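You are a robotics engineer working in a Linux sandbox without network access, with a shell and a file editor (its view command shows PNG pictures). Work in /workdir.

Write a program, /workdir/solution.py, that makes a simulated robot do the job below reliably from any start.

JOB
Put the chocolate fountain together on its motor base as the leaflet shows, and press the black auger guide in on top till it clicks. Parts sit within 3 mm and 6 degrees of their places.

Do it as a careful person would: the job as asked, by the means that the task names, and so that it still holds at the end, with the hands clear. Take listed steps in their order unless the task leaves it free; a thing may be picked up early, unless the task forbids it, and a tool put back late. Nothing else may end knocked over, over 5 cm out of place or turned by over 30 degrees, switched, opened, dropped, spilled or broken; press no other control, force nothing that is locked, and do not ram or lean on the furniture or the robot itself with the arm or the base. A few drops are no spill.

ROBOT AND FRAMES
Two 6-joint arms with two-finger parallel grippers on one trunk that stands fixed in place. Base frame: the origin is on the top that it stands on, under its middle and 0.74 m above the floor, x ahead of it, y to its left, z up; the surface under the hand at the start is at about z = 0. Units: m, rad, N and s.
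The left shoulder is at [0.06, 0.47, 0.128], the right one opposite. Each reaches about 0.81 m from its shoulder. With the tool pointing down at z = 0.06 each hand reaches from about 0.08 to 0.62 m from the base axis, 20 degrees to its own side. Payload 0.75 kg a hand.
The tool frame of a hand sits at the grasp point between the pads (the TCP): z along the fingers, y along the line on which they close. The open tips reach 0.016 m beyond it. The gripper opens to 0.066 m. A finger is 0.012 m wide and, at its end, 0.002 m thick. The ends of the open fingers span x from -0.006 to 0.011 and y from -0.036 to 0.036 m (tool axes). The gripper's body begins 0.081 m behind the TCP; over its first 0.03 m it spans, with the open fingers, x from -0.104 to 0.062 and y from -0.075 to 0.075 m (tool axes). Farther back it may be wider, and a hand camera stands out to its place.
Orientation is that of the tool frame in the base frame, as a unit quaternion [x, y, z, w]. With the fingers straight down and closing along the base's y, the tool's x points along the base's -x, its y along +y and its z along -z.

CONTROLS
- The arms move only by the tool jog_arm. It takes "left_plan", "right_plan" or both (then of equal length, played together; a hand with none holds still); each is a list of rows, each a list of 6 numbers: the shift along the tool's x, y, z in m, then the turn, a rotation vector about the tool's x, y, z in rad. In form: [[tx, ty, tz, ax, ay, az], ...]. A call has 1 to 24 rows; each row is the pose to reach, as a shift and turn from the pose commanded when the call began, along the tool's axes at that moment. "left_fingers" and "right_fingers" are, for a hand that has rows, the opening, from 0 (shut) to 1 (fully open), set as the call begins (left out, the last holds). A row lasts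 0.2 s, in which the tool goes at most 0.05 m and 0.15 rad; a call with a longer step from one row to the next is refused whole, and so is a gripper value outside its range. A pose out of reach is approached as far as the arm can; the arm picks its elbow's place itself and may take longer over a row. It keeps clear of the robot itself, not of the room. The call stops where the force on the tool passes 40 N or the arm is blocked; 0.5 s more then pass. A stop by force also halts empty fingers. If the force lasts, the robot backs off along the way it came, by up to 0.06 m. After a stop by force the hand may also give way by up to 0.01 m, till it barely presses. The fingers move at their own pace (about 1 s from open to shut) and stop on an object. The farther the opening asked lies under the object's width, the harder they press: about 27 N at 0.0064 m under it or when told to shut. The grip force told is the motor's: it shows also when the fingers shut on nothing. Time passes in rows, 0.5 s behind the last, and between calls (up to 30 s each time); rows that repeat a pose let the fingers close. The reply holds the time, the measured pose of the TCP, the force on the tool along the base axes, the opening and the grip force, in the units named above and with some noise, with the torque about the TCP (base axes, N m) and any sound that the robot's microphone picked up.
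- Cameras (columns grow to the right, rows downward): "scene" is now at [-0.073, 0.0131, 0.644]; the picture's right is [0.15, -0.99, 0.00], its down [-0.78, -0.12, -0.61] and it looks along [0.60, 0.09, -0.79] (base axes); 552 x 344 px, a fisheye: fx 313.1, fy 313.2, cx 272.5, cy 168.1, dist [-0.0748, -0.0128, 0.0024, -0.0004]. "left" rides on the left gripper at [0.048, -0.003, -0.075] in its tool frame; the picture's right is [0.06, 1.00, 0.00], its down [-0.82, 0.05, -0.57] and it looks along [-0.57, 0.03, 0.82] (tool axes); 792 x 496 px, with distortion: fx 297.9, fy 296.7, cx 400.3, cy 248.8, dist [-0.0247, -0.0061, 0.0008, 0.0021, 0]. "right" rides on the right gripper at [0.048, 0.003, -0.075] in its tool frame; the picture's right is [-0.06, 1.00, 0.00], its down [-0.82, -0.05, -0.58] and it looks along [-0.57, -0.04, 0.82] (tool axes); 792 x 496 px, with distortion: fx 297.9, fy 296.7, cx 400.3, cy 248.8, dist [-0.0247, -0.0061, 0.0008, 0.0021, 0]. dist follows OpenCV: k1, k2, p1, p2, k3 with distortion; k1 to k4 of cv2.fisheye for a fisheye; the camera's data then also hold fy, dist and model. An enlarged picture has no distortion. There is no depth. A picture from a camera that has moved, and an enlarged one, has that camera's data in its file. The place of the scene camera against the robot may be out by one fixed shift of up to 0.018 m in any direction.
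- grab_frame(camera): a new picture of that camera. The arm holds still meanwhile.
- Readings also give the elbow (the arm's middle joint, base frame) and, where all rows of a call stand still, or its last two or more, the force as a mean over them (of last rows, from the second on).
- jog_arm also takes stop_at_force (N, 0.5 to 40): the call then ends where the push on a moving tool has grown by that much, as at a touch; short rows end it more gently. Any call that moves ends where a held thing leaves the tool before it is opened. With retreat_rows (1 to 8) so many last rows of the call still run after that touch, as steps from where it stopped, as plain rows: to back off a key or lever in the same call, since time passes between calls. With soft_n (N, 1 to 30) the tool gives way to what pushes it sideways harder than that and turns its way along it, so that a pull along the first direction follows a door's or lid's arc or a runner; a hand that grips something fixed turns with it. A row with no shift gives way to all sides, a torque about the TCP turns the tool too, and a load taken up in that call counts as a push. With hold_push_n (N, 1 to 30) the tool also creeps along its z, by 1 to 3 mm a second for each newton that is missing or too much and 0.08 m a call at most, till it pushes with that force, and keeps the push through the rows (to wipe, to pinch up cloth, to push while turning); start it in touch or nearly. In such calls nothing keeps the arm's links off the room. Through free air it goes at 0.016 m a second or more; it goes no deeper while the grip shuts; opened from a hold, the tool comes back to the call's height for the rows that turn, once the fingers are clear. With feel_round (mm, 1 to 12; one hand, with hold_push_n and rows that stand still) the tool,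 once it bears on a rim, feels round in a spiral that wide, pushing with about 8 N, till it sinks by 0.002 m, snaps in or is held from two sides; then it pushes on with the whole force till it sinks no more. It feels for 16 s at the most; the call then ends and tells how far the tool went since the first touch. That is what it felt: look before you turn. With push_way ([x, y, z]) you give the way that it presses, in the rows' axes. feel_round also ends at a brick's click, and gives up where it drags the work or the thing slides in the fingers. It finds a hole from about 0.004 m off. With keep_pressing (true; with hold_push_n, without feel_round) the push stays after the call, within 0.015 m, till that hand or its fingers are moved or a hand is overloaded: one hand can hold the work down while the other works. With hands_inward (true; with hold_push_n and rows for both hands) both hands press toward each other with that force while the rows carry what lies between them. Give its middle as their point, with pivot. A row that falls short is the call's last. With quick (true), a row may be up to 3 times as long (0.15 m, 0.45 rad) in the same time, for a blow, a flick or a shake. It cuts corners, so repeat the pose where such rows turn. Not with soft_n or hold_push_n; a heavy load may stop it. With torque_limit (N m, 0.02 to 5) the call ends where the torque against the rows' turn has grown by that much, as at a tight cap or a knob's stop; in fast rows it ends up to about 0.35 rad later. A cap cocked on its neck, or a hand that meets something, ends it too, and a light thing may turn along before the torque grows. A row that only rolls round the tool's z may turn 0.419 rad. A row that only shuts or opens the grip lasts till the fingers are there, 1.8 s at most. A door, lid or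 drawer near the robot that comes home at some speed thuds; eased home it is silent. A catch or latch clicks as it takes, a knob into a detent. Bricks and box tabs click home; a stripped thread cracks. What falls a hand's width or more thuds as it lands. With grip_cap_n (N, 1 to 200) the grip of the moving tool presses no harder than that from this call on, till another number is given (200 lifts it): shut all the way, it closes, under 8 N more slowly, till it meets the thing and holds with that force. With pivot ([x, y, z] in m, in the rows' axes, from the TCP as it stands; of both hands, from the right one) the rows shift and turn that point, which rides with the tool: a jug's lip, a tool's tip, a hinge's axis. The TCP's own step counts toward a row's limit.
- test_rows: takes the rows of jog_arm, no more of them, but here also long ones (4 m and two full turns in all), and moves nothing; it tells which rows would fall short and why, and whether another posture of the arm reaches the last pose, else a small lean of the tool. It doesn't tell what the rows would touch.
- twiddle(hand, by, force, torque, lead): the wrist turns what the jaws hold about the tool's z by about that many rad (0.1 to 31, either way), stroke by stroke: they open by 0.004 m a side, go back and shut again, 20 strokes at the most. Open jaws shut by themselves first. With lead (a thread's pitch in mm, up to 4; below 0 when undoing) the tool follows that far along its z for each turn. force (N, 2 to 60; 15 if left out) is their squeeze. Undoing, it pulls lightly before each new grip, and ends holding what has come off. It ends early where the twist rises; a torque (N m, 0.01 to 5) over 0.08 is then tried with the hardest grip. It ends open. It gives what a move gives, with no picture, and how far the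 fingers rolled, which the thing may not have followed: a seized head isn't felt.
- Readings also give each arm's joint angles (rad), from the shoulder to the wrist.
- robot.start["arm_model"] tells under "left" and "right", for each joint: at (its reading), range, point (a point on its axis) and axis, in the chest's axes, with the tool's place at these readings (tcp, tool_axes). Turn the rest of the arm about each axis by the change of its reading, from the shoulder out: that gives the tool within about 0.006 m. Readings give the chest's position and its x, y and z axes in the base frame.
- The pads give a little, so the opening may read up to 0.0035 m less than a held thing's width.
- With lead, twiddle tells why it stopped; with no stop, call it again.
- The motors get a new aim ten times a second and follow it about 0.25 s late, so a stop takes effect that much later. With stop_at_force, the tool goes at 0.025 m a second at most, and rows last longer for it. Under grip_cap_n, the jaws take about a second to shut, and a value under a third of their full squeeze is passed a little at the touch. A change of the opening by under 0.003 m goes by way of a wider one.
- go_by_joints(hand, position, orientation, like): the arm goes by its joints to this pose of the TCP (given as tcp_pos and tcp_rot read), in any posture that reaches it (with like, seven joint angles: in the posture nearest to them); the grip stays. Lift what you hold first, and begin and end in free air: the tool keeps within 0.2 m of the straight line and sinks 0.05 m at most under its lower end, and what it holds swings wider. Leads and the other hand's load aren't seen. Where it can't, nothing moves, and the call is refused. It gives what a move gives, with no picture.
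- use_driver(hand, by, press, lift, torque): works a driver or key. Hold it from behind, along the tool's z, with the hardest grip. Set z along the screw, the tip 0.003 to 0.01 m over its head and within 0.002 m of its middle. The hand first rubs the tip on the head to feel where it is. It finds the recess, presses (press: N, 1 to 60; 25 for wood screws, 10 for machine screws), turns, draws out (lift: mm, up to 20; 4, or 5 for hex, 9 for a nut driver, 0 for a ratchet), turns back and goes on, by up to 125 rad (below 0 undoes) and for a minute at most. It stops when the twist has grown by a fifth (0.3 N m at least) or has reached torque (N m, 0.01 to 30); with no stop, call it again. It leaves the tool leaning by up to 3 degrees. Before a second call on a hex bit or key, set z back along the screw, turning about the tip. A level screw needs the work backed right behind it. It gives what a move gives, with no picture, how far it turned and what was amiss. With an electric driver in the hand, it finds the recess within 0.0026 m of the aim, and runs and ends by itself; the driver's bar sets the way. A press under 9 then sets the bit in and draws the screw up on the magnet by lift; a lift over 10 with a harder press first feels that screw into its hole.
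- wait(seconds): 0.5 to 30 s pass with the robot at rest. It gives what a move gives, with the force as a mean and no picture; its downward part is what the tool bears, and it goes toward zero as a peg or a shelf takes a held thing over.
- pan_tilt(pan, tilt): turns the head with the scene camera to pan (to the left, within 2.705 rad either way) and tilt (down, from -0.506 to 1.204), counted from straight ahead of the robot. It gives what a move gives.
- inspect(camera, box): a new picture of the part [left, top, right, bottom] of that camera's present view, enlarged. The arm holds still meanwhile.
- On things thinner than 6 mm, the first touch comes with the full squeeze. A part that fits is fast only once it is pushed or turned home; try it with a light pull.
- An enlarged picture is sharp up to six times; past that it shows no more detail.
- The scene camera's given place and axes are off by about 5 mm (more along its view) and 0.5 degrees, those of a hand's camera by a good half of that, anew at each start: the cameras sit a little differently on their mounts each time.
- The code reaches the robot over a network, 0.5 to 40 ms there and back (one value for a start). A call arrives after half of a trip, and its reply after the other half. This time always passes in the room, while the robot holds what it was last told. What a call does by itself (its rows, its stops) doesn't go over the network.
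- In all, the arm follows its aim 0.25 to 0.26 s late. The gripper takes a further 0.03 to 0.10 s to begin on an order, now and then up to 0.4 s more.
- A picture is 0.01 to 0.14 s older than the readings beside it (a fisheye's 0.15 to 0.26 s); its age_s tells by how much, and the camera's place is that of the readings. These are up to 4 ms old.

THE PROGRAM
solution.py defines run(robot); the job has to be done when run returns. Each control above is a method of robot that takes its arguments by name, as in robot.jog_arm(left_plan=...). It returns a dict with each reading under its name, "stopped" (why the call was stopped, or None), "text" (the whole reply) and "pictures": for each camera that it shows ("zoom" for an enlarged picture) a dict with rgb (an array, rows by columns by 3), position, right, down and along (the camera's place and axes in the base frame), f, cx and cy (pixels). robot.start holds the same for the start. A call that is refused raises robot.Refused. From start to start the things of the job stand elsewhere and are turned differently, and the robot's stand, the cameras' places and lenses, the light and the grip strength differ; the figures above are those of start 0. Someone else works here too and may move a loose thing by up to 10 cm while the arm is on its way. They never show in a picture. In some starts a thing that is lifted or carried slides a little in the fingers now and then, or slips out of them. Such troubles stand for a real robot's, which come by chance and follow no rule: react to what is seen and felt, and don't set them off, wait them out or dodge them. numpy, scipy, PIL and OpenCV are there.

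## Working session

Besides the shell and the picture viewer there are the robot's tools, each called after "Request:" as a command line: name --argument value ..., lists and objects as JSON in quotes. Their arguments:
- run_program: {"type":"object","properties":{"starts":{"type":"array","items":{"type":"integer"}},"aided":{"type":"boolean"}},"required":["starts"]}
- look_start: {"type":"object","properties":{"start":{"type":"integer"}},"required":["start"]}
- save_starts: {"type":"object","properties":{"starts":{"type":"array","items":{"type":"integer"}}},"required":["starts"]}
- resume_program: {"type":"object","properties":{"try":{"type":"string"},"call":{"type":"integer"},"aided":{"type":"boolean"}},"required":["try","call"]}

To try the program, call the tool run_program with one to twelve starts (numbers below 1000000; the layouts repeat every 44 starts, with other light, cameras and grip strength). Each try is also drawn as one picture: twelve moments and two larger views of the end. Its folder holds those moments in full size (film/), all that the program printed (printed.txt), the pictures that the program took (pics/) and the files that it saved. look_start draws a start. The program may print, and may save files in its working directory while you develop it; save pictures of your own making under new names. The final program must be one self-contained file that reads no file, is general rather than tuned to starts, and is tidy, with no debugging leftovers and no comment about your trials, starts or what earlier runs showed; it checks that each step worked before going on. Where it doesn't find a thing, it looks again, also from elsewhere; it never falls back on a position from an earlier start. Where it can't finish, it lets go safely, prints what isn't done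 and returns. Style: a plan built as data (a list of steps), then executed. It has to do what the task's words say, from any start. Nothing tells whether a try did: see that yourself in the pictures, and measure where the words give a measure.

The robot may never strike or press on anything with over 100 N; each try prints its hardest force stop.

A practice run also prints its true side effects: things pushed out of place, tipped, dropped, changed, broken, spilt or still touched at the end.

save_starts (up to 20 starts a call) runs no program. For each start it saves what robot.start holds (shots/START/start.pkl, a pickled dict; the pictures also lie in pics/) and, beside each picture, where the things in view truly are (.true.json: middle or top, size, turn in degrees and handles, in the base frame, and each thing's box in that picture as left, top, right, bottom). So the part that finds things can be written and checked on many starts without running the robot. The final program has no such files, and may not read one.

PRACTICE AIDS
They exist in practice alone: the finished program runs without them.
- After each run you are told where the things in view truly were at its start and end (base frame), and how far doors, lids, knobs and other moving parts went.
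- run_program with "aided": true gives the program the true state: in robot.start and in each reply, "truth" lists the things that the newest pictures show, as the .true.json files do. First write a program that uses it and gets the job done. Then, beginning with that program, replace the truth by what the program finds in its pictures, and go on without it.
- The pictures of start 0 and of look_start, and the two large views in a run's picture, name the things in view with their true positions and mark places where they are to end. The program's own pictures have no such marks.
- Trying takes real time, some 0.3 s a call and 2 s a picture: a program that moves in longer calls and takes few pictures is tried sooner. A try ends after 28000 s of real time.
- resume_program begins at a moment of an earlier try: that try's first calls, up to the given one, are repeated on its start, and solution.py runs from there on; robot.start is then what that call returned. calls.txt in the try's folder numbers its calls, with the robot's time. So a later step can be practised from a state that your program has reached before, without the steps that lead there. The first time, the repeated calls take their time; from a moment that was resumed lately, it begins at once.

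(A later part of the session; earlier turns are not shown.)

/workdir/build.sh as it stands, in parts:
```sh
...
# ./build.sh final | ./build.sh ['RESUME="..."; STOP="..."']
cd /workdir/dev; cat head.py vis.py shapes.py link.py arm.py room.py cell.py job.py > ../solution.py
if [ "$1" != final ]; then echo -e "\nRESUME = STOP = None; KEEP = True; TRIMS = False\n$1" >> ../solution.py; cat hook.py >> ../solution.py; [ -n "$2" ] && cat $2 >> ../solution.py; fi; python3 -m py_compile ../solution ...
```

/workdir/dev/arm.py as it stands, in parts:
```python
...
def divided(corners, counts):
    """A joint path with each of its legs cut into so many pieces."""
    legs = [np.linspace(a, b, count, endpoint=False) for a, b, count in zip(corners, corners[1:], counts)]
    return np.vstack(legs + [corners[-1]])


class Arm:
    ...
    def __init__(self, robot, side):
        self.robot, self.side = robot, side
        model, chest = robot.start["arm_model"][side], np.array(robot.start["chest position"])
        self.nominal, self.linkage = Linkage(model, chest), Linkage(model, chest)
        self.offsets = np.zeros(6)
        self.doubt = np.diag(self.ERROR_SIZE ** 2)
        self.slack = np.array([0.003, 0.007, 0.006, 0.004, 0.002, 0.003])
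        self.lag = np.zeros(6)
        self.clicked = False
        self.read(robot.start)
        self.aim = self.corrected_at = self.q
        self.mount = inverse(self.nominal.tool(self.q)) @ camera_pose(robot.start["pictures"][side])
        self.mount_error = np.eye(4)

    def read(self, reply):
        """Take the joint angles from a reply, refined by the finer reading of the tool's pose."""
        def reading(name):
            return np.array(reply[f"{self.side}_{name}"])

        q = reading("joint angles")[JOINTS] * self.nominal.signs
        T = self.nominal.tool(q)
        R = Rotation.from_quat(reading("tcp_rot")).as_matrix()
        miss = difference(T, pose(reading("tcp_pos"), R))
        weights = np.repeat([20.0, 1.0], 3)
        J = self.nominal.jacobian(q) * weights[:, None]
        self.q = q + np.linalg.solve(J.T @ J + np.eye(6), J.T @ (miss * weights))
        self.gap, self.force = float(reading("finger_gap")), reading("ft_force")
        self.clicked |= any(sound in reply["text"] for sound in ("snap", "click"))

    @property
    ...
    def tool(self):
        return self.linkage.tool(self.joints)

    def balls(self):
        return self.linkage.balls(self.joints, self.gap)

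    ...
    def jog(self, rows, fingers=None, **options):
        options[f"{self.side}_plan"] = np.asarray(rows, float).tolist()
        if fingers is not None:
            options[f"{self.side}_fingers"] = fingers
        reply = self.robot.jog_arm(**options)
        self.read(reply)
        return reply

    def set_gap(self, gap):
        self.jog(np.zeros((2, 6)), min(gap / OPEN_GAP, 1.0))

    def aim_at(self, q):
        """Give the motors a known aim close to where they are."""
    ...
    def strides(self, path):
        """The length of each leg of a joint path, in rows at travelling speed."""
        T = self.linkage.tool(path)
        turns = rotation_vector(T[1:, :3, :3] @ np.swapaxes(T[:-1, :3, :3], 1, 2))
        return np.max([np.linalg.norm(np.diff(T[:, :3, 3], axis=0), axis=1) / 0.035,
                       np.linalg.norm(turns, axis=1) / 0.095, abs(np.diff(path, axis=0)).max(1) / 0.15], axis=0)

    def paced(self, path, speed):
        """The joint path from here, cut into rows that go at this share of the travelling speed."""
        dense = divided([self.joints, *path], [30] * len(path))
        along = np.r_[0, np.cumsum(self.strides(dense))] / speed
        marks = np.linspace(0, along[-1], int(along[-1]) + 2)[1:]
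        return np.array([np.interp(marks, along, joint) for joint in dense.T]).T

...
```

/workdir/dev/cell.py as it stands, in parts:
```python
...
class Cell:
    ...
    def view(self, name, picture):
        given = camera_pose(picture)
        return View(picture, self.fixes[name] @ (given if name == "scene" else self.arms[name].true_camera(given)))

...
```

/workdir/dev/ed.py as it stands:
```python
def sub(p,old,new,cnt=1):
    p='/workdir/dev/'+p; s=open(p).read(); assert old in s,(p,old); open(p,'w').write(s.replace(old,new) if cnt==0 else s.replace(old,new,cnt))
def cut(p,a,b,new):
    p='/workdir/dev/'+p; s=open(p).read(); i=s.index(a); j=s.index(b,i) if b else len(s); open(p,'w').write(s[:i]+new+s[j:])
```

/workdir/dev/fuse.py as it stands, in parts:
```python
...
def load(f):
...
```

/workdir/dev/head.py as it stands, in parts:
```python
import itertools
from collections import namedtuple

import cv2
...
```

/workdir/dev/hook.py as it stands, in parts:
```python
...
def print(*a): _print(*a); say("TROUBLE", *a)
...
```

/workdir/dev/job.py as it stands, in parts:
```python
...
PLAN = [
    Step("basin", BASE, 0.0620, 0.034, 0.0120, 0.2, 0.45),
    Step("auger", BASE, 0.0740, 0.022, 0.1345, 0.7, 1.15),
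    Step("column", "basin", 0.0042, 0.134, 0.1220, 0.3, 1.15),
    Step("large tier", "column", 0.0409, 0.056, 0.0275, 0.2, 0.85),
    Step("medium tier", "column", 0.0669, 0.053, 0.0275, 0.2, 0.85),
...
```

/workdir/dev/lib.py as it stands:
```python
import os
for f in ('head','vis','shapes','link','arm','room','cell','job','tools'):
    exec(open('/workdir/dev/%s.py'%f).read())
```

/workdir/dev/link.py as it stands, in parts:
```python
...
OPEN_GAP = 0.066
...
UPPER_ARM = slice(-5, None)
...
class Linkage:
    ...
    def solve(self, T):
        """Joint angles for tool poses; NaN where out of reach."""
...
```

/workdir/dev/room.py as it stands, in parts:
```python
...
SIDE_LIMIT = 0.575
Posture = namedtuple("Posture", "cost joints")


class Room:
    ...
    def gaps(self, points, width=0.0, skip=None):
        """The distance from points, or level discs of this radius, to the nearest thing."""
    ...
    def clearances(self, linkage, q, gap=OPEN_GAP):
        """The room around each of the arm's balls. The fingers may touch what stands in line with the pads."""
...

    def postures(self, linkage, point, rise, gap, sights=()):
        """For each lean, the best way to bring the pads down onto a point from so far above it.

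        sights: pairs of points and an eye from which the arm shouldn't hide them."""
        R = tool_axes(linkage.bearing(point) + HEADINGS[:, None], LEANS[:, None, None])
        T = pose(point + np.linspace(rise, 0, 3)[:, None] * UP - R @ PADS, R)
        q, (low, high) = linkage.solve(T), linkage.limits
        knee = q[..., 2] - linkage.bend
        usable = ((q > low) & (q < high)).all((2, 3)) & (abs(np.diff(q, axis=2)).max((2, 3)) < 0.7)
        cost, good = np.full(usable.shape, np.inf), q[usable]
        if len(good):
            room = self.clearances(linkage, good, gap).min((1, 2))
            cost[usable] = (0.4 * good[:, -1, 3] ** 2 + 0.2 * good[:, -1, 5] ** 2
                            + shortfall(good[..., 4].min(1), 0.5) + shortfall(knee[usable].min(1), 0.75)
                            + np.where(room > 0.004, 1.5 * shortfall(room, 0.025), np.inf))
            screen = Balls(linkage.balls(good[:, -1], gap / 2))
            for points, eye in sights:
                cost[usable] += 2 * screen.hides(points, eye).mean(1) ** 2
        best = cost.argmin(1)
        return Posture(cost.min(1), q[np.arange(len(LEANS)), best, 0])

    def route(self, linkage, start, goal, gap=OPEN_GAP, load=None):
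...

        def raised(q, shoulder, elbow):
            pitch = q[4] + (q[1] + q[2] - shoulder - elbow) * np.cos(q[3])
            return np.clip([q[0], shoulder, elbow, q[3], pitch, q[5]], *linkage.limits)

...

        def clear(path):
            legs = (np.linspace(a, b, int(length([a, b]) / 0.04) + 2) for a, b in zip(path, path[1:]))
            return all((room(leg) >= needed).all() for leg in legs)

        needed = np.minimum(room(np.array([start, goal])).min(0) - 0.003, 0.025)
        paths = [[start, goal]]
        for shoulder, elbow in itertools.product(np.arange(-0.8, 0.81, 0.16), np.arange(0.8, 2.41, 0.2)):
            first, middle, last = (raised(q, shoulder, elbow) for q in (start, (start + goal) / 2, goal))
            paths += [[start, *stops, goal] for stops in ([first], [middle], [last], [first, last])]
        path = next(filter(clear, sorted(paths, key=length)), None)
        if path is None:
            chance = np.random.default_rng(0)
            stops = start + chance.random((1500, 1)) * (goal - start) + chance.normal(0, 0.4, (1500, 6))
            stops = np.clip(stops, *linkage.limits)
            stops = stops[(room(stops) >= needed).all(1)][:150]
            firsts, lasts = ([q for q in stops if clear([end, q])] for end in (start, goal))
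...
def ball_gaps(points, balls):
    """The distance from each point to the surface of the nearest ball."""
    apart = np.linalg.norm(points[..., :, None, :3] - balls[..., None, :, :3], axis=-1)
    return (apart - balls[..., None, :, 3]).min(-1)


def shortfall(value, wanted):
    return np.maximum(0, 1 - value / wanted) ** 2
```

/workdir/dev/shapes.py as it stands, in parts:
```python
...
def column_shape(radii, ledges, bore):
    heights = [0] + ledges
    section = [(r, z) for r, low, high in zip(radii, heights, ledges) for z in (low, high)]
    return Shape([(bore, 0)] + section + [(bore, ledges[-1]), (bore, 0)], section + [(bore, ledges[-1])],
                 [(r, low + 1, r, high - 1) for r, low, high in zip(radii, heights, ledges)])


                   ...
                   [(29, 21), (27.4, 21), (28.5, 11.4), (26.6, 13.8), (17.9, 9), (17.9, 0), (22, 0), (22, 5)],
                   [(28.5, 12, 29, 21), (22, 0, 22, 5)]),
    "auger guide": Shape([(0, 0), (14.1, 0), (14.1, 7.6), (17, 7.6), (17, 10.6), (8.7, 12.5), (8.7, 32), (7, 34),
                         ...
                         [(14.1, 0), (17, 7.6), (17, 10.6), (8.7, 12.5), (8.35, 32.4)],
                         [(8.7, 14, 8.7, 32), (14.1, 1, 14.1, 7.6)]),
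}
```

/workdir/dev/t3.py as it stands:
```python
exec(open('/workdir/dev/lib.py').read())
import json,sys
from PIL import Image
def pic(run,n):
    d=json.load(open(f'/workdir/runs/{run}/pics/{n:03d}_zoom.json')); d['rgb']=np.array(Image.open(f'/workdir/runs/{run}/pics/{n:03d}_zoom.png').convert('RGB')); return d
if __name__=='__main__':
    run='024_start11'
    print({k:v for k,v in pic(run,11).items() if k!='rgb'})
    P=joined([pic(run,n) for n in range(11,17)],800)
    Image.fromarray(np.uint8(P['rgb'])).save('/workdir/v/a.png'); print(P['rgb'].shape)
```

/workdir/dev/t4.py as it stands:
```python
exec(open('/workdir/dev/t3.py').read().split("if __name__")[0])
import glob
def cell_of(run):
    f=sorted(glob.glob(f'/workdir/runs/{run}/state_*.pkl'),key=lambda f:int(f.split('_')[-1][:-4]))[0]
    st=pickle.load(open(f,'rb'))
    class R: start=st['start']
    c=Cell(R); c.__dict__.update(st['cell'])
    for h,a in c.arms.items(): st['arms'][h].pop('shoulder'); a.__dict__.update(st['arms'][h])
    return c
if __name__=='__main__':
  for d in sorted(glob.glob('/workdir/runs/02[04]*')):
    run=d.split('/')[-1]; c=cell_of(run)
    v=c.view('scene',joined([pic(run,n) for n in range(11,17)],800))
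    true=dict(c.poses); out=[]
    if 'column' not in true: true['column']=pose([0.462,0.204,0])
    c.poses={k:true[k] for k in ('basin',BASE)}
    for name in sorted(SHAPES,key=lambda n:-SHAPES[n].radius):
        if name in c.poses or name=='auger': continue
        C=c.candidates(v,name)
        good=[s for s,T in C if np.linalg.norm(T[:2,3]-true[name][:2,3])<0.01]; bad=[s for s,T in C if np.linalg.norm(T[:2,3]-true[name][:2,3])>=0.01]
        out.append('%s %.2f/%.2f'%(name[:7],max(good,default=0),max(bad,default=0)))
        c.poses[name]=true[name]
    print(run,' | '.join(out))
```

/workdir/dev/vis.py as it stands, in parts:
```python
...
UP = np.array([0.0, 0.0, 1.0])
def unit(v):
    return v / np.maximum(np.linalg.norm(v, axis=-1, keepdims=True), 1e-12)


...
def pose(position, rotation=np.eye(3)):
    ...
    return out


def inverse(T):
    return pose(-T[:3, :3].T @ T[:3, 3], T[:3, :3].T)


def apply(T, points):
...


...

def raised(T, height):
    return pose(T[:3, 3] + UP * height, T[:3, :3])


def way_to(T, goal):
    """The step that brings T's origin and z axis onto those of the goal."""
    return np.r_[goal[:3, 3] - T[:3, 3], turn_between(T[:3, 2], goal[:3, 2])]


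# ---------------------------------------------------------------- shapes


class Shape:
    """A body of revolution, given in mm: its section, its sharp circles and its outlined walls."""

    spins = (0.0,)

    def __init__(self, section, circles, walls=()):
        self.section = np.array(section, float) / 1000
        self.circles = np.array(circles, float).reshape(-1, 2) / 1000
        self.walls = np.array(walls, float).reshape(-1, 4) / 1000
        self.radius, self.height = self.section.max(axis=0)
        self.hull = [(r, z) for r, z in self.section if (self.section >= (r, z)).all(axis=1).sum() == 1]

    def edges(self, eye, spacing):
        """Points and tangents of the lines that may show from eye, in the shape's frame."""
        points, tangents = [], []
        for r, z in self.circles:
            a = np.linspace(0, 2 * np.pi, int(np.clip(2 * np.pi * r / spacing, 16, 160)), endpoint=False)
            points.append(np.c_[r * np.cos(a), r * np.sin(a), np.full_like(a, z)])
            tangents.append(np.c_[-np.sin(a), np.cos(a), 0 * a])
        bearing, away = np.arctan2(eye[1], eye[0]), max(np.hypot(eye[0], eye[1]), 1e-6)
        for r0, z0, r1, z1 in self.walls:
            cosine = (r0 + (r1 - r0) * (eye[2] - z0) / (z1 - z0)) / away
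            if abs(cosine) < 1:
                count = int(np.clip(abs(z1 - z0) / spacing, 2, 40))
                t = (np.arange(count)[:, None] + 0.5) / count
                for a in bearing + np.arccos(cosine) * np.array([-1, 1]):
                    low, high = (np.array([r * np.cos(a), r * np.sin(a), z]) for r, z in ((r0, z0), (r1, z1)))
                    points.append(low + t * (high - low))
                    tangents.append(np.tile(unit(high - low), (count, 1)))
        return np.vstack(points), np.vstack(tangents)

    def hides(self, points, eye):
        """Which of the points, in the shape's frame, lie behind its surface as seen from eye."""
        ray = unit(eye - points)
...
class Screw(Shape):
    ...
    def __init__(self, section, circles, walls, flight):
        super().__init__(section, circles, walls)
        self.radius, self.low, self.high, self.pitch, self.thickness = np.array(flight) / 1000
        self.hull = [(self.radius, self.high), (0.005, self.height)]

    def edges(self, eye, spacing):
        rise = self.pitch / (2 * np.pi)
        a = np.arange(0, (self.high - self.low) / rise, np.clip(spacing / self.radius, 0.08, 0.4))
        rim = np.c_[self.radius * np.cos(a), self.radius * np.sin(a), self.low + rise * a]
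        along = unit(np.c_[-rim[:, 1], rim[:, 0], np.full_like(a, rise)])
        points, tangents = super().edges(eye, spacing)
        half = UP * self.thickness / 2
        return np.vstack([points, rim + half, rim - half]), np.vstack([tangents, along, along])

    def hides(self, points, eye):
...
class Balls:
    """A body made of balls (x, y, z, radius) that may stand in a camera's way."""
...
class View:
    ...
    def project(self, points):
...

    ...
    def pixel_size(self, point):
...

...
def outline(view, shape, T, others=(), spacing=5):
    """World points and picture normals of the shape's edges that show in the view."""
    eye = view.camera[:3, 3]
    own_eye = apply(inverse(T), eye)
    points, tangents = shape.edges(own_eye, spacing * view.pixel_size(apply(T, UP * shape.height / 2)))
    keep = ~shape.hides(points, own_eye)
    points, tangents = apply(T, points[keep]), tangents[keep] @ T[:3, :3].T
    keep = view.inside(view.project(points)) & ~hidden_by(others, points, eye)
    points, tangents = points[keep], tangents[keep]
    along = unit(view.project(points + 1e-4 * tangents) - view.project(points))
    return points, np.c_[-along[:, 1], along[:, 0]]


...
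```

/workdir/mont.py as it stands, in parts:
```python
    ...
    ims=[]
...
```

View /workdir/runs/026_start16/film.png

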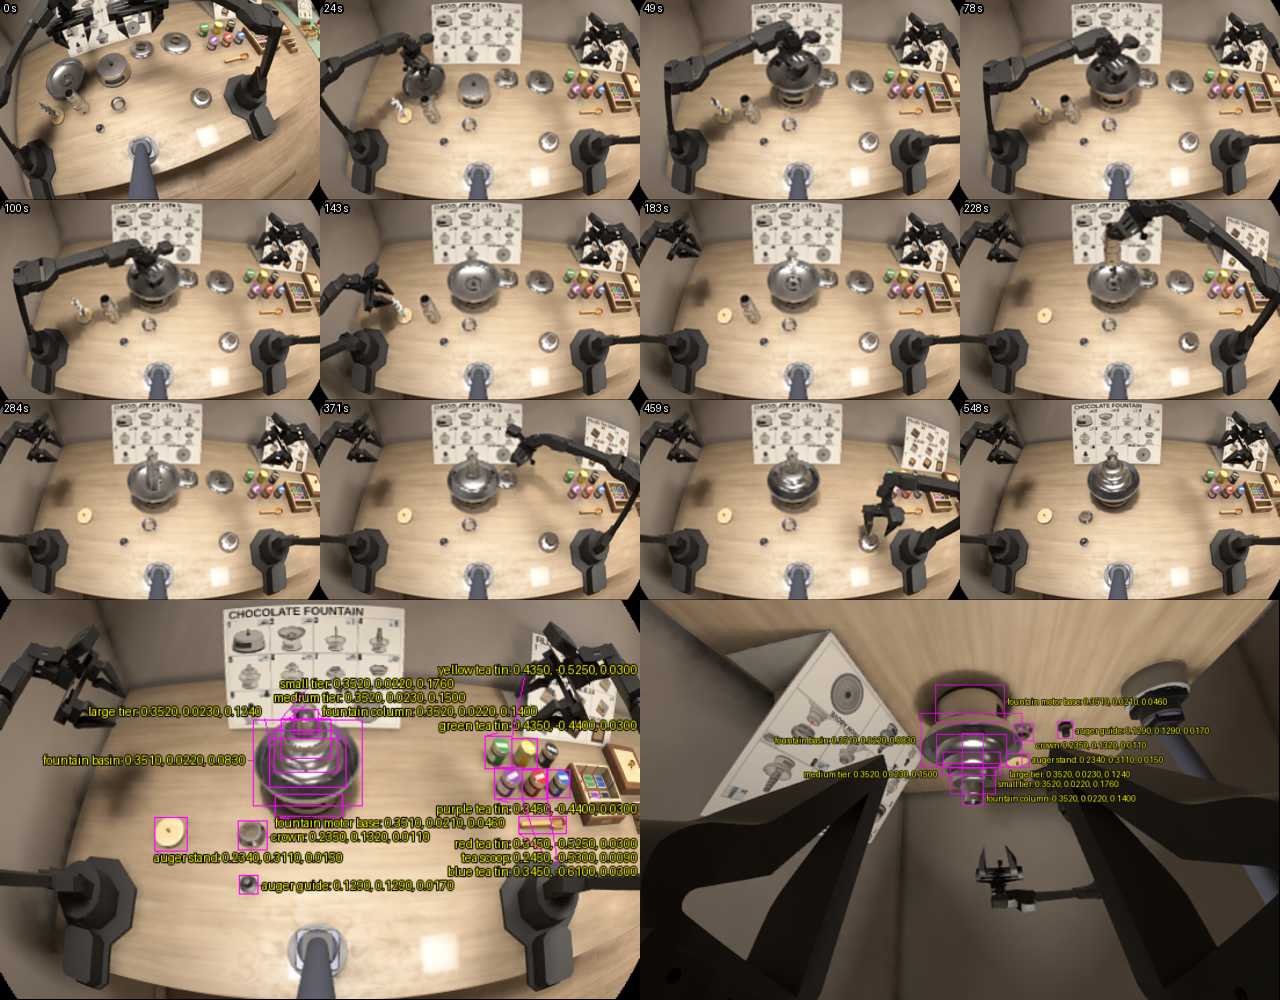

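```bash
cd /workdir; python3 - <<'E'
import pickle,glob
f=sorted(glob.glob('runs/026_start16/dbg/*.pkl'))[-1]
exec(open('dev/lib.py').read())
d=pickle.load(open(f,'rb')); print(f,d['truth']['crown'])
E
ls runs/026_start16/pics | tail -32 | grep png | tr '\n' ' '; grep -n "MOVED crown" runs/026_start16/dbg.txt
```

```text
544_zoom.png 545_zoom.png 546_zoom.png 547_zoom.png 548_zoom.png 549_zoom.png 550_zoom.png 551_zoom.png 552_zoom.png 553_zoom.png 554_zoom.png 555_zoom.png 556_zoom.png 557_zoom.png 558_zoom.png 559_zoom.png Traceback (most recent call last):
  File "<stdin>", line 4, in <module>
FileNotFoundError: [Errno 2] No such file or directory: 'tools'
```

```bash
cd /workdir; cat dev/tools.py | head -20; cat > dev/lib.py <<'E'
import os
for _f in ('head','vis','shapes','link','arm','room','cell','job','tools'):
    exec(open('/workdir/dev/%s.py'%_f).read())
E
python3 - <<'E'
import pickle,glob
exec(open('dev/t4.py').read().split("if __name__")[0].replace("exec(open('/workdir/dev/t3.py').read().split(\"","#"))
E
python3 - <<'E'
import pickle,glob
exec(open('dev/lib.py').read())
f=sorted(glob.glob('runs/026_start16/dbg/*.pkl'))[-1]
d=pickle.load(open(f,'rb')); print(f,d['truth']['crown'])
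E
python3 mont.py v/a.png 3 1400 runs/026_start16/pics/54[6-9]_zoom.png runs/026_start16/pics/55[01]_zoom.png
```

```text
import pickle,glob,sys,os
sys.path.insert(0,'/workdir')
from mont import mont
np.set_printoptions(precision=4,suppress=True,linewidth=170)
TRUE={'motor base':'fountain motor base','basin':'fountain basin','column':'fountain column'}
def overlay(view,items,others=(),scale=1,crop=None):
    im=cv2.cvtColor(view.rgb,cv2.COLOR_RGB2BGR)
    if scale!=1: im=cv2.resize(im,None,fx=scale,fy=scale,interpolation=cv2.INTER_CUBIC)
    allp=[]
    for k,(sh,T) in enumerate(items):
        P,N=outline(view,sh,T,[o for j,o in enumerate(items) if j!=k]+list(others),spacing=7/scale)
        U=(view.project(P)+0.5)*scale-0.5; allp.append(U)
        for u in U: cv2.circle(im,tuple(int(x) for x in np.round(u*16)),12,[(0,0,255),(0,255,0),(255,255,0),(255,0,255)][k%4],-1,cv2.LINE_AA,4)
    if crop is not None and len(allp[0]):
        U=allp[0]; c=(U.min(0)+U.max(0))/2; s=(U.max(0)-U.min(0)).max()/2*crop
        M=np.float32([[1,0,s-c[0]],[0,1,s-c[1]]]); im=cv2.warpAffine(im,M,(int(2*s),int(2*s)))
    return im
runs/026_start16/dbg/143.pkl {'name': 'crown', 'centre': [0.235, 0.132, 0.011], 'size': [0.058, 0.058, 0.021], 'yaw': 72.0, 'tilt': 180, 'foot_top_z': [0.0, 0.021]}
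```

View /workdir/v/a.png

```text
read_image /workdir/v/a.png failed: ret.returncode=1, ret.stderr=b'convert: the picture is 4200x2800 pixels; each side may be at most 4096\n'
```

```bash
cd /workdir; python3 mont.py v/a.png 3 450 runs/026_start16/pics/54[6-9]_zoom.png runs/026_start16/pics/55[01]_zoom.png
```

```text
(no output)
```

View /workdir/v/a.png

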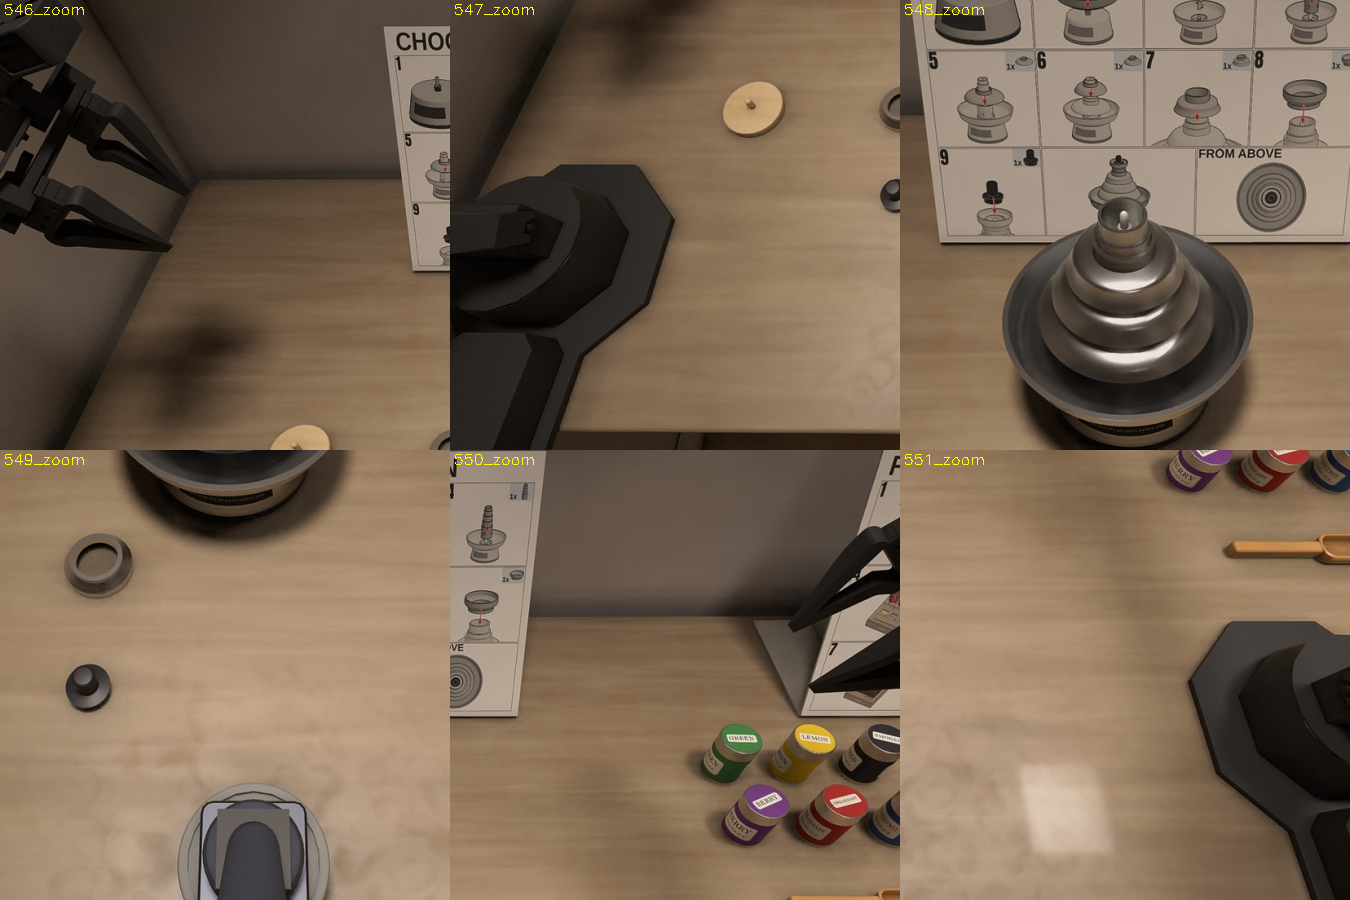

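```bash
cd /workdir
grep -E "^c(8[0-9]|9[0-9]|10[0-2]) " runs/026_start24/dbg.txt | cut -c1-170 | grep -v -E "travel|aim_at"; echo; grep -E "basin" runs/026_start16/dbg.txt runs/026_start24/dbg.txt | grep score | cut -c1-200 | sed 's/runs.026_start//; s/.dbg.txt//'
```

```text
c80   fingers 0.066 gap [66.0]
c81   left rise miss [-0.9 -0.4 -2.3 2.3 7.2] F [0.8 -0.1 -4.0] gap [66.0]
c85 #31 inspect basin score 0.42 n1309 moved [1.0 0.5 -1.4 2.1 -2.1] SEAT [-1.6 -0.6 0.4 2.3 5.7] ERR [-1.5 -0.7 0.4] tilt 0 A [-0.9 -0.5 0.4] [-0.0 1.0 -1.0]
c85 ===== auger state_85 real 207s cpu 11s {'left': '[-7 2 8 44 14 20]', 'right': '[-3 27 56 -49 -7 -54]'}
c86 #32 follow_tower Stack score 0.68 n812 moved [0.6 0.5 0.2 2.0 1.9]
c86 move auger 0.38 left [-0.08 -1.11 2.50 -0.57 1.34 0.98] [-0.90 -0.19 1.77 0.00 0.86 -0.00] [60 60]
c88 #33 train_on_tower Stack score 0.56 n756 moved [-3.2 -30.7 24.9 83.3 12.6]
c89 #34 train_on_tower Stack score 0.34 n831 moved [-1.4 -8.3 2.9 6.5 2.7]
c89 TROUBLE the right hand's camera doesn't see the tower
c89 ===== recover state_89 real 215s cpu 12s {'left': '[-7 2 8 44 14 20]', 'right': '[25 16 42 -78 -20 -9]'}
c90 #35 confirm auger score 0.77 n323 moved [0.2 0.2 0.2 1.8 5.8]
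c90 ===== auger state_90 real 218s cpu 12s {'left': '[-7 2 8 44 14 20]', 'right': '[25 16 42 -78 -20 -9]'}
c91 #36 follow_tower Stack score 0.68 n812 moved [0.0 0.0 0.2 2.0 1.6]
c91 move auger 0.38 left [-0.07 -1.11 2.50 -0.57 1.34 0.98] [-0.90 -0.19 1.77 0.00 0.86 0.00] [60 60]
c93 #37 train_on_tower Stack score 0.57 n747 moved [-1.2 -23.3 13.8 51.9 5.2]
c94 #38 train_on_tower Stack score 0.39 n832 moved [-1.6 -7.1 0.4 21.8 11.1]
c94 TROUBLE the right hand's camera doesn't see the tower
c94 ===== recover state_94 real 226s cpu 13s {'left': '[-7 2 8 44 14 20]', 'right': '[28 20 28 -93 -10 -8]'}
c95 #39 confirm auger score 0.77 n324 moved [0.0 0.0 0.2 1.8 5.8]
c95 ===== auger state_95 real 229s cpu 13s {'left': '[-7 2 8 44 14 20]', 'right': '[28 20 28 -93 -10 -8]'}
c96 #40 follow_tower Stack score 0.68 n812 moved [-0.0 -0.0 0.2 2.0 1.9]
c96 move auger 0.38 left [-0.07 -1.11 2.50 -0.57 1.34 0.98] [-0.90 -0.19 1.77 -0.00 0.86 0.00] [60 60]
c98 #41 train_on_tower Stack score 0.57 n747 moved [-0.4 -18.7 8.0 38.0 4.2]
c99 #42 train_on_tower Stack score 0.49 n840 moved [-1.4 -10.9 2.8 30.2 8.5]

16:c15 #3 level_scene basin score 0.70 n681 moved [0.6 -0.0 -0.5 -4.5 -0.4]
16:c36 #16 look_before_grip basin score 0.75 n377 moved [2.0 6.0 2.2 -15.5 0.8]
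16:c39 #17 look_before_grip basin score 0.71 n379 moved [-0.2 0.1 -0.4 0.6 -0.4]
16:c42 #18 look_before_grip basin score 0.66 n360 moved [-0.9 1.8 -0.2 -1.1 -1.3]
16:c45 #19 look_before_grip basin score 0.67 n345 moved [-0.2 -0.1 0.1 -0.2 1.0]
16:c49 #20 check_grip basin score 0.68 n348 moved [-0.6 -1.0 0.3 -7.4 -6.7]
16:c55 #21 check_grip basin score 0.60 n351 moved [-0.3 0.0 -0.4 1.5 -0.0]
16:c59 #23 sight basin score 0.73 n979 moved [3.7 0.9 -0.3 0.8 9.3] sd [0.7 1.0 0.8] SEAT [3.7 -5.4 55.0 -2.6 23.1] ERR [0.2 -0.4 -1.0] tilt 1 A [0.1 -0.5 0.2] [0.4 -0.2 0.6] no
16:c66 #25 sight basin score 0.71 n1038 moved [0.1 0.9 -0.2 -9.9 0.9] sd [0.5 0.9 0.8] SEAT [0.1 1.4 34.0 -8.7 -3.2] ERR [0.0 0.6 -1.0] tilt 1 A [-0.4 -0.1 0.2] [0.4 -0.2 0.4] no
16:c74 #27 sight basin score 0.71 n1040 moved [-0.2 -0.2 -0.2 0.4 -2.2] sd [0.5 0.9 0.8] SEAT [-0.6 1.8 35.3 -1.4 1.8] ERR [-0.5 0.9 -0.7] tilt 0 A [-0.6 -0.1 0.1] [0.5 -0.3 0.5]
16:c82 #29 sight basin score 0.72 n1038 moved [-0.1 0.2 -0.0 0.4 2.4] sd [0.5 0.9 0.8] SEAT [1.3 -0.0 34.6 -3.3 -0.5] ERR [-0.7 0.0 -1.4] tilt 1 A [-0.5 -0.2 0.1] [0.4 0.0 0.4] n
16:c88 #31 sight basin score 0.39 n468 moved [-0.1 1.3 0.8 121.5 20.8] sd [3.4 1.0 4.6] SEAT [1.2 -0.1 8.1 110.6 21.4] ERR [-0.3 -0.5 -1.0] tilt 8 A [-0.6 -0.2 0.4] [0.5 -1.3 1.1
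16:c97 #33 sight basin score 0.71 n1036 moved [-1.2 0.1 0.4 12.6 61.0] sd [0.5 0.7 0.8] SEAT [-1.0 0.1 11.2 15.0 59.9] ERR [-0.7 -0.2 -0.8] tilt 3 A [-0.5 -0.1 0.4] [0.1 -1.4 1.1
16:c102 #35 sight basin score 0.69 n1011 moved [0.3 0.2 -0.1 -1.3 -2.2] sd [0.5 0.8 0.8] SEAT [0.5 0.6 11.9 -1.5 -3.6] ERR [-0.6 0.7 -1.1] tilt 1 A [-0.6 -0.2 0.3] [0.2 -1.4 1.2]
16:c108 #37 sight basin score 0.67 n960 moved [-0.6 0.3 0.8 33.3 48.0] sd [0.5 0.7 0.7] SEAT [-0.4 0.3 -1.0 -1.2 5.6] ERR [-0.3 0.4 -1.0] tilt 0 A [-0.3 0.0 0.3] [0.4 -1.3 0.8] n
16:c114 #38 inspect basin score 0.62 n1342 moved [-0.4 -0.1 0.2 3.4 0.8] SEAT [-0.8 0.2 -0.8 2.1 6.3] ERR [-0.7 0.2 -0.8] tilt 0 A [-0.8 -0.1 0.6] [0.2 -1.0 0.7]
24:c15 #3 level_scene basin score 0.65 n659 moved [-0.1 -0.1 -0.0 6.8 -1.2]
24:c36 #16 look_before_grip basin score 0.73 n389 moved [2.4 -7.2 2.3 -46.9 6.8]
24:c39 #17 look_before_grip basin score 0.78 n399 moved [0.1 -0.1 -0.3 1.8 -2.5]
24:c42 #18 look_before_grip basin score 0.68 n358 moved [-0.6 -0.2 -0.3 -2.4 -2.4]
24:c46 #19 check_grip basin score 0.72 n344 moved [0.4 1.2 -0.4 2.3 9.2]
24:c52 #20 check_grip basin score 0.62 n345 moved [-0.4 -0.6 0.2 -0.4 -0.9]
24:c56 #22 sight basin score 0.72 n423 moved [-5.5 2.5 0.1 0.5 16.2] sd [4.8 2.1 6.5] SEAT [-5.4 -6.0 55.1 3.9 19.0] ERR [-1.0 -1.0 2.1] tilt 0 A [-0.2 -0.1 0.3] [0.2 1.6 -0.2] n
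24:c62 #24 sight basin score 0.67 n423 moved [-0.4 -0.1 -0.2 1.2 -2.8] sd [2.7 1.5 3.6] SEAT [-0.5 -0.1 33.8 -4.9 0.6] ERR [-2.5 -1.0 1.8] tilt 1 A [-0.7 -0.5 0.1] [0.1 0.8 -0.0]
24:c68 #26 sight basin score 0.64 n413 moved [-0.5 1.4 0.2 79.0 48.9] sd [3.2 1.3 4.6] SEAT [1.4 -2.1 13.9 57.0 37.5] ERR [-2.8 -1.3 1.8] tilt 4 A [-0.8 -0.6 0.2] [0.1 0.2 0.1] n
24:c73 #28 sight basin score 0.67 n416 moved [0.2 -0.5 0.1 1.0 2.6] sd [2.6 1.3 3.6] SEAT [-0.1 0.2 18.5 3.2 7.4] ERR [-2.0 -1.9 1.5] tilt 0 A [-0.9 -0.6 0.1] [0.3 1.2 -0.5] no
24:c79 #30 sight basin score 0.64 n412 moved [-0.5 1.2 1.0 35.3 37.9] sd [3.1 1.3 4.7] SEAT [-2.6 -1.1 1.8 0.1 7.7] ERR [-2.4 -1.1 1.8] tilt 0 A [-0.4 -0.3 0.2] [-0.1 -0.1 0.1] n
24:c85 #31 inspect basin score 0.42 n1309 moved [1.0 0.5 -1.4 2.1 -2.1] SEAT [-1.6 -0.6 0.4 2.3 5.7] ERR [-1.5 -0.7 0.4] tilt 0 A [-0.9 -0.5 0.4] [-0.0 1.0 -1.0]
```

```bash
cd /workdir; grep -E "train_on" runs/026_start24/dbg.txt | head -3| cut -c1-170; grep -h "train_on" runs/02[046]*/dbg.txt | awk '{print $6}' | sort -n | head -12 | tr '\n' ' '; python3 mont.py v/a.png 3 500 runs/026_start24/dbg/01[345]_0.jpg runs/026_start24/dbg/03[34]_0.jpg runs/026_start24/dbg/031_1.jpg
```

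```text
c29 #14 train_on_tower Stack score 0.51 n281 moved [44.8 54.8 56.4 27.5 -38.9]
c30 #15 train_on_tower Stack score 0.43 n379 moved [-3.7 -2.6 12.6 23.8 -0.2]
c88 #33 train_on_tower Stack score 0.56 n756 moved [-3.2 -30.7 24.9 83.3 12.6]
0.29 0.34 0.34 0.39 0.43 0.45 0.47 0.48 0.49 0.49 0.49 0.50 
```

View /workdir/v/a.png

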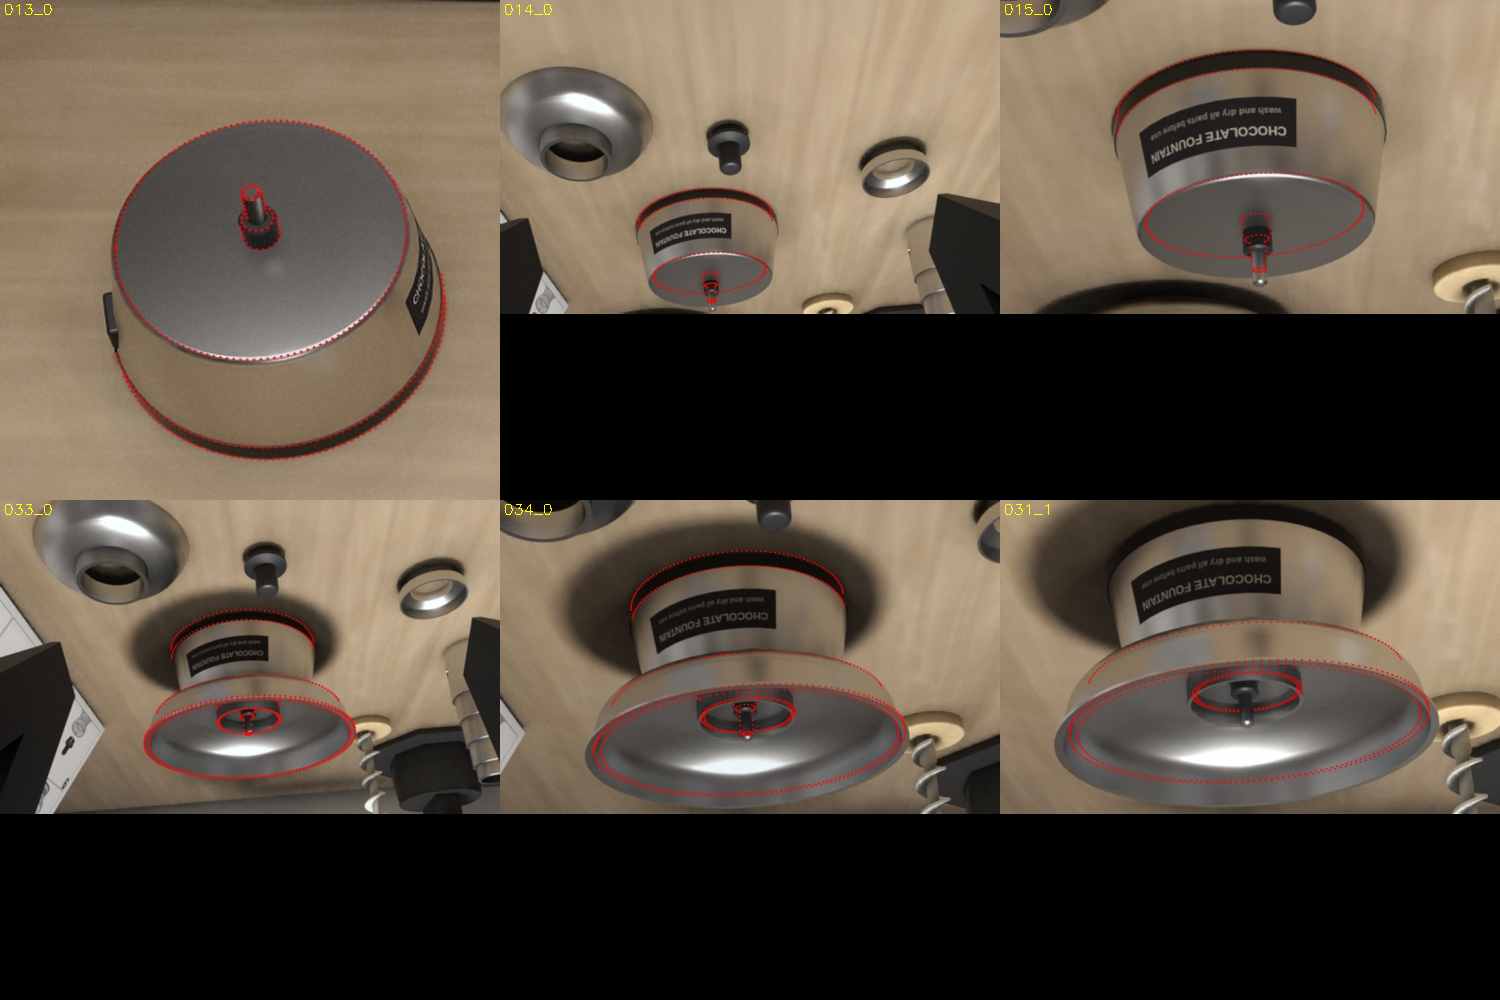

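```bash
cd /workdir/dev; mkdir -p old5; cp vis.py shapes.py link.py arm.py room.py cell.py job.py hook.py old5/; python3 - <<'E'
exec(open('ed.py').read())
# ---- vis
sub('vis.py','''def inverse(T):
    return pose(-T[:3, :3].T @ T[:3, 3], T[:3, :3].T)
''','''def inverse(T):
    return np.linalg.inv(T)
''')
sub('vis.py','''def raised(T, height):
    return pose(T[:3, 3] + UP * height, T[:3, :3])
''','''def raised(T, height):
    return pose(UP * height) @ T


def along(T, height):
    """The point at this height on T's axis."""
    return T[:3, 3] + T[:3, 2] * height


def standing(T):
    return T[2, 2] > 0.9


def lying(T):
    return abs(T[2, 2]) < 0.9
''')
sub('vis.py','''    """A body of revolution, given in mm: its section, its sharp circles and its outlined walls."""

    spins = (0.0,)

    def __init__(self, section, circles, walls=()):
        self.section = np.array(section, float) / 1000
        self.circles = np.array(circles, float).reshape(-1, 2) / 1000
        self.walls = np.array(walls, float).reshape(-1, 4) / 1000
        self.radius, self.height = self.section.max(axis=0)
        self.hull = [(r, z) for r, z in self.section if (self.section >= (r, z)).all(axis=1).sum() == 1]
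''','''    """A body of revolution, given in mm: its section, its sharp circles and its outlined walls.

    falls: the tilts at which it can come to rest when it has fallen over."""

    spins = (0.0,)

    def __init__(self, section, circles, walls=(), falls=()):
        self.section = self.corners = np.array(section, float) / 1000
        self.circles = np.array(circles, float).reshape(-1, 2) / 1000
        self.walls = np.array(walls, float).reshape(-1, 4) / 1000
        self.falls = falls
        self.radius, self.height = self.section.max(axis=0)
        self.hull = [(r, z) for r, z in self.section if (self.section >= (r, z)).all(axis=1).sum() == 1]

    def span(self, T):
        """The heights of the shape's lowest and highest point at the pose T."""
        middle, half = T[2, 3] + self.corners[:, 1] * T[2, 2], self.corners[:, 0] * np.hypot(*T[:2, 2])
        return (middle - half).min(), (middle + half).max()

    def cover(self, T):
        """Upright cylinders (x, y, radius, top) that cover the shape at the pose T."""
        if standing(T):
            return [(*T[:2, 3], radius, T[2, 3] + top) for radius, top in self.hull]
        return [(*along(T, z)[:2], self.radius, self.span(T)[1]) for z in np.linspace(0, self.height, 8)]
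''')
sub('vis.py','''        super().__init__(section, circles, walls)
        self.radius, self.low, self.high, self.pitch, self.thickness = np.array(flight) / 1000
''','''        super().__init__(section, circles, walls, falls=[np.pi / 2])
        self.radius, self.low, self.high, self.pitch, self.thickness = np.array(flight) / 1000
        self.corners = np.vstack([self.section, (self.radius, self.low), (self.radius, self.high)])
''')
sub('vis.py','''        along = unit(np.c_[-rim[:, 1], rim[:, 0], np.full_like(a, rise)])''','''        course = unit(np.c_[-rim[:, 1], rim[:, 0], np.full_like(a, rise)])''')
sub('vis.py','np.vstack([tangents, along, along])','np.vstack([tangents, course, course])')
sub('vis.py','''    along = unit(view.project(points + 1e-4 * tangents) - view.project(points))
    return points, np.c_[-along[:, 1], along[:, 0]]''','''    course = unit(view.project(points + 1e-4 * tangents) - view.project(points))
    return points, np.c_[-course[:, 1], course[:, 0]]''')
sub('vis.py','view.pixel_size(apply(T, UP * shape.height / 2))','view.pixel_size(along(T, shape.height / 2))',0)
sub('shapes.py','''[(r, low + 1, r, high - 1) for r, low, high in zip(radii, heights, ledges)])''','''[(r, low + 1, r, high - 1) for r, low, high in zip(radii, heights, ledges)], falls=[1.63])''')
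sub('shapes.py','''[(28.5, 12, 29, 21), (22, 0, 22, 5)]),''','''[(28.5, 12, 29, 21), (22, 0, 22, 5)], falls=[np.pi]),''')
sub('shapes.py','''[(8.7, 14, 8.7, 32), (14.1, 1, 14.1, 7.6)]),''','''[(8.7, 14, 8.7, 32), (14.1, 1, 14.1, 7.6)], falls=[1.94, np.pi]),''')
# ---- arm
sub('arm.py','''        self.clicked = False
        self.read(robot.start)''','''        self.clicked, self.held_width = False, None
        self.read(robot.start)''')
sub('arm.py','''        self.clicked |= any(sound in reply["text"] for sound in ("snap", "click"))
''','''        self.clicked |= bool(re.search(r"heard.*(snap|click)", reply["text"]))
        if "left the tool" in (reply.get("stopped") or ""):
            self.held_width = None

    @property
    def holds(self):
        """Whether the fingers still have what they shut on."""
        return self.held_width is not None and self.gap > max(self.held_width - 0.008, 0.003)
''')
sub('arm.py','''        self.jog(np.zeros((2, 6)), min(gap / OPEN_GAP, 1.0))
''','''        self.jog(np.zeros((2, 6)), min(gap / OPEN_GAP, 1.0))
        self.held_width = None if gap else self.gap
''')
sub('arm.py','''        along = np.r_[0, np.cumsum(self.strides(dense))] / speed
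        marks = np.linspace(0, along[-1], int(along[-1]) + 2)[1:]
        return np.array([np.interp(marks, along, joint) for joint in dense.T]).T''','''        rows = np.r_[0, np.cumsum(self.strides(dense))] / speed
        marks = np.linspace(0, rows[-1], int(rows[-1]) + 2)[1:]
        return np.array([np.interp(marks, rows, joint) for joint in dense.T]).T''')
sub('head.py','import itertools\n','import itertools\nimport re\n')
# ---- room
sub('room.py','''Posture = namedtuple("Posture", "cost joints")
''','')
cut('room.py','    def postures(self','        def raised(q','''    def postures(self, linkage, tools, way, gap, sights=()):
        """The cost of coming down onto each of the tool poses by way of these shifts, and the joints at their start.

        sights: pairs of points and an eye from which the arm shouldn't hide them."""
        shifts = divided([*way, np.zeros(3)], [2] * len(way))
        q, (low, high) = linkage.solve(pose(shifts) @ tools[..., None, :, :]), linkage.limits
        usable = ((q > low) & (q < high)).all((-2, -1)) & (abs(np.diff(q, axis=-2)).max((-2, -1)) < 0.7)
        cost, good = np.full(usable.shape, np.inf), q[usable]
        if len(good):
            room = self.clearances(linkage, good, gap).min((1, 2))
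            _, _, elbow, _, wrist, _ = good.min(1).T
            cost[usable] = (0.4 * good[:, -1, 3] ** 2 + 0.2 * good[:, -1, 5] ** 2
                            + shortfall(wrist, 0.5) + shortfall(elbow - linkage.bend, 0.75)
                            + np.where(room > 0.004, 1.5 * shortfall(room, 0.025), np.inf))
            for points, eye in sights:
                cost[usable] += 2 * Balls(linkage.balls(good[:, -1], gap / 2)).hides(points, eye).mean(1) ** 2
        return cost, q[..., 0, :]

    def route(self, linkage, start, goal, gap=OPEN_GAP, load=None):
        """The shortest clear joint path among some simple ones. load: the held part's frame and shape."""
        def room(q):
            around = self.clearances(linkage, q, gap)
            if load is None:
                return around
            T, shape = linkage.tool(q) @ load[0], load[1]
            axis = T[:, None, :3, 3] + T[:, None, :3, 2] * np.linspace(0, shape.height, 3)[:, None]
            below = axis - UP * shape.radius * np.hypot(T[:, 0, 2], T[:, 1, 2])[:, None, None]
            others = ball_gaps(axis, self.other_arm), ball_gaps(axis, linkage.balls(q)[:, UPPER_ARM])
            return np.c_[around, self.gaps(below, shape.radius), below[..., 2], np.minimum(*others) - shape.radius,
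                         0.1 * (T[:, 2, 2] - 0.5)]

''')
sub('room.py','def raised(q, shoulder, elbow):','def lifted(q, shoulder, elbow):')
sub('room.py','(raised(q, shoulder, elbow) for q','(lifted(q, shoulder, elbow) for q')
E
python3 - <<'E'
import pickle
s=pickle.load(open('/workdir/shots/3/start.pkl','rb')); print([k for k in s]); print(s.get('stopped')); print(s['arm_model']['left']['range'])
E
```

```text
['stopped', 'text', 'time', 'left_tcp_pos', 'left_tcp_rot', 'left_ft_force', 'left_torque', 'left_finger_gap', 'left_gripper_force', 'left_joint angles', 'left_elbow', 'right_tcp_pos', 'right_tcp_rot', 'right_ft_force', 'right_torque', 'right_finger_gap', 'right_gripper_force', 'right_joint angles', 'right_elbow', 'chest position', 'chest axes', 'head pan, tilt', 'pictures', 'arm_model']
None
[[-3.05433, 3.05433], [-1.81514, 1.22173], [0.0, 0.0], [0.03491, 3.10669], [-3.05433, 3.05433], [-1.8326, 2.19911], [-3.05433, 3.05433]]
```

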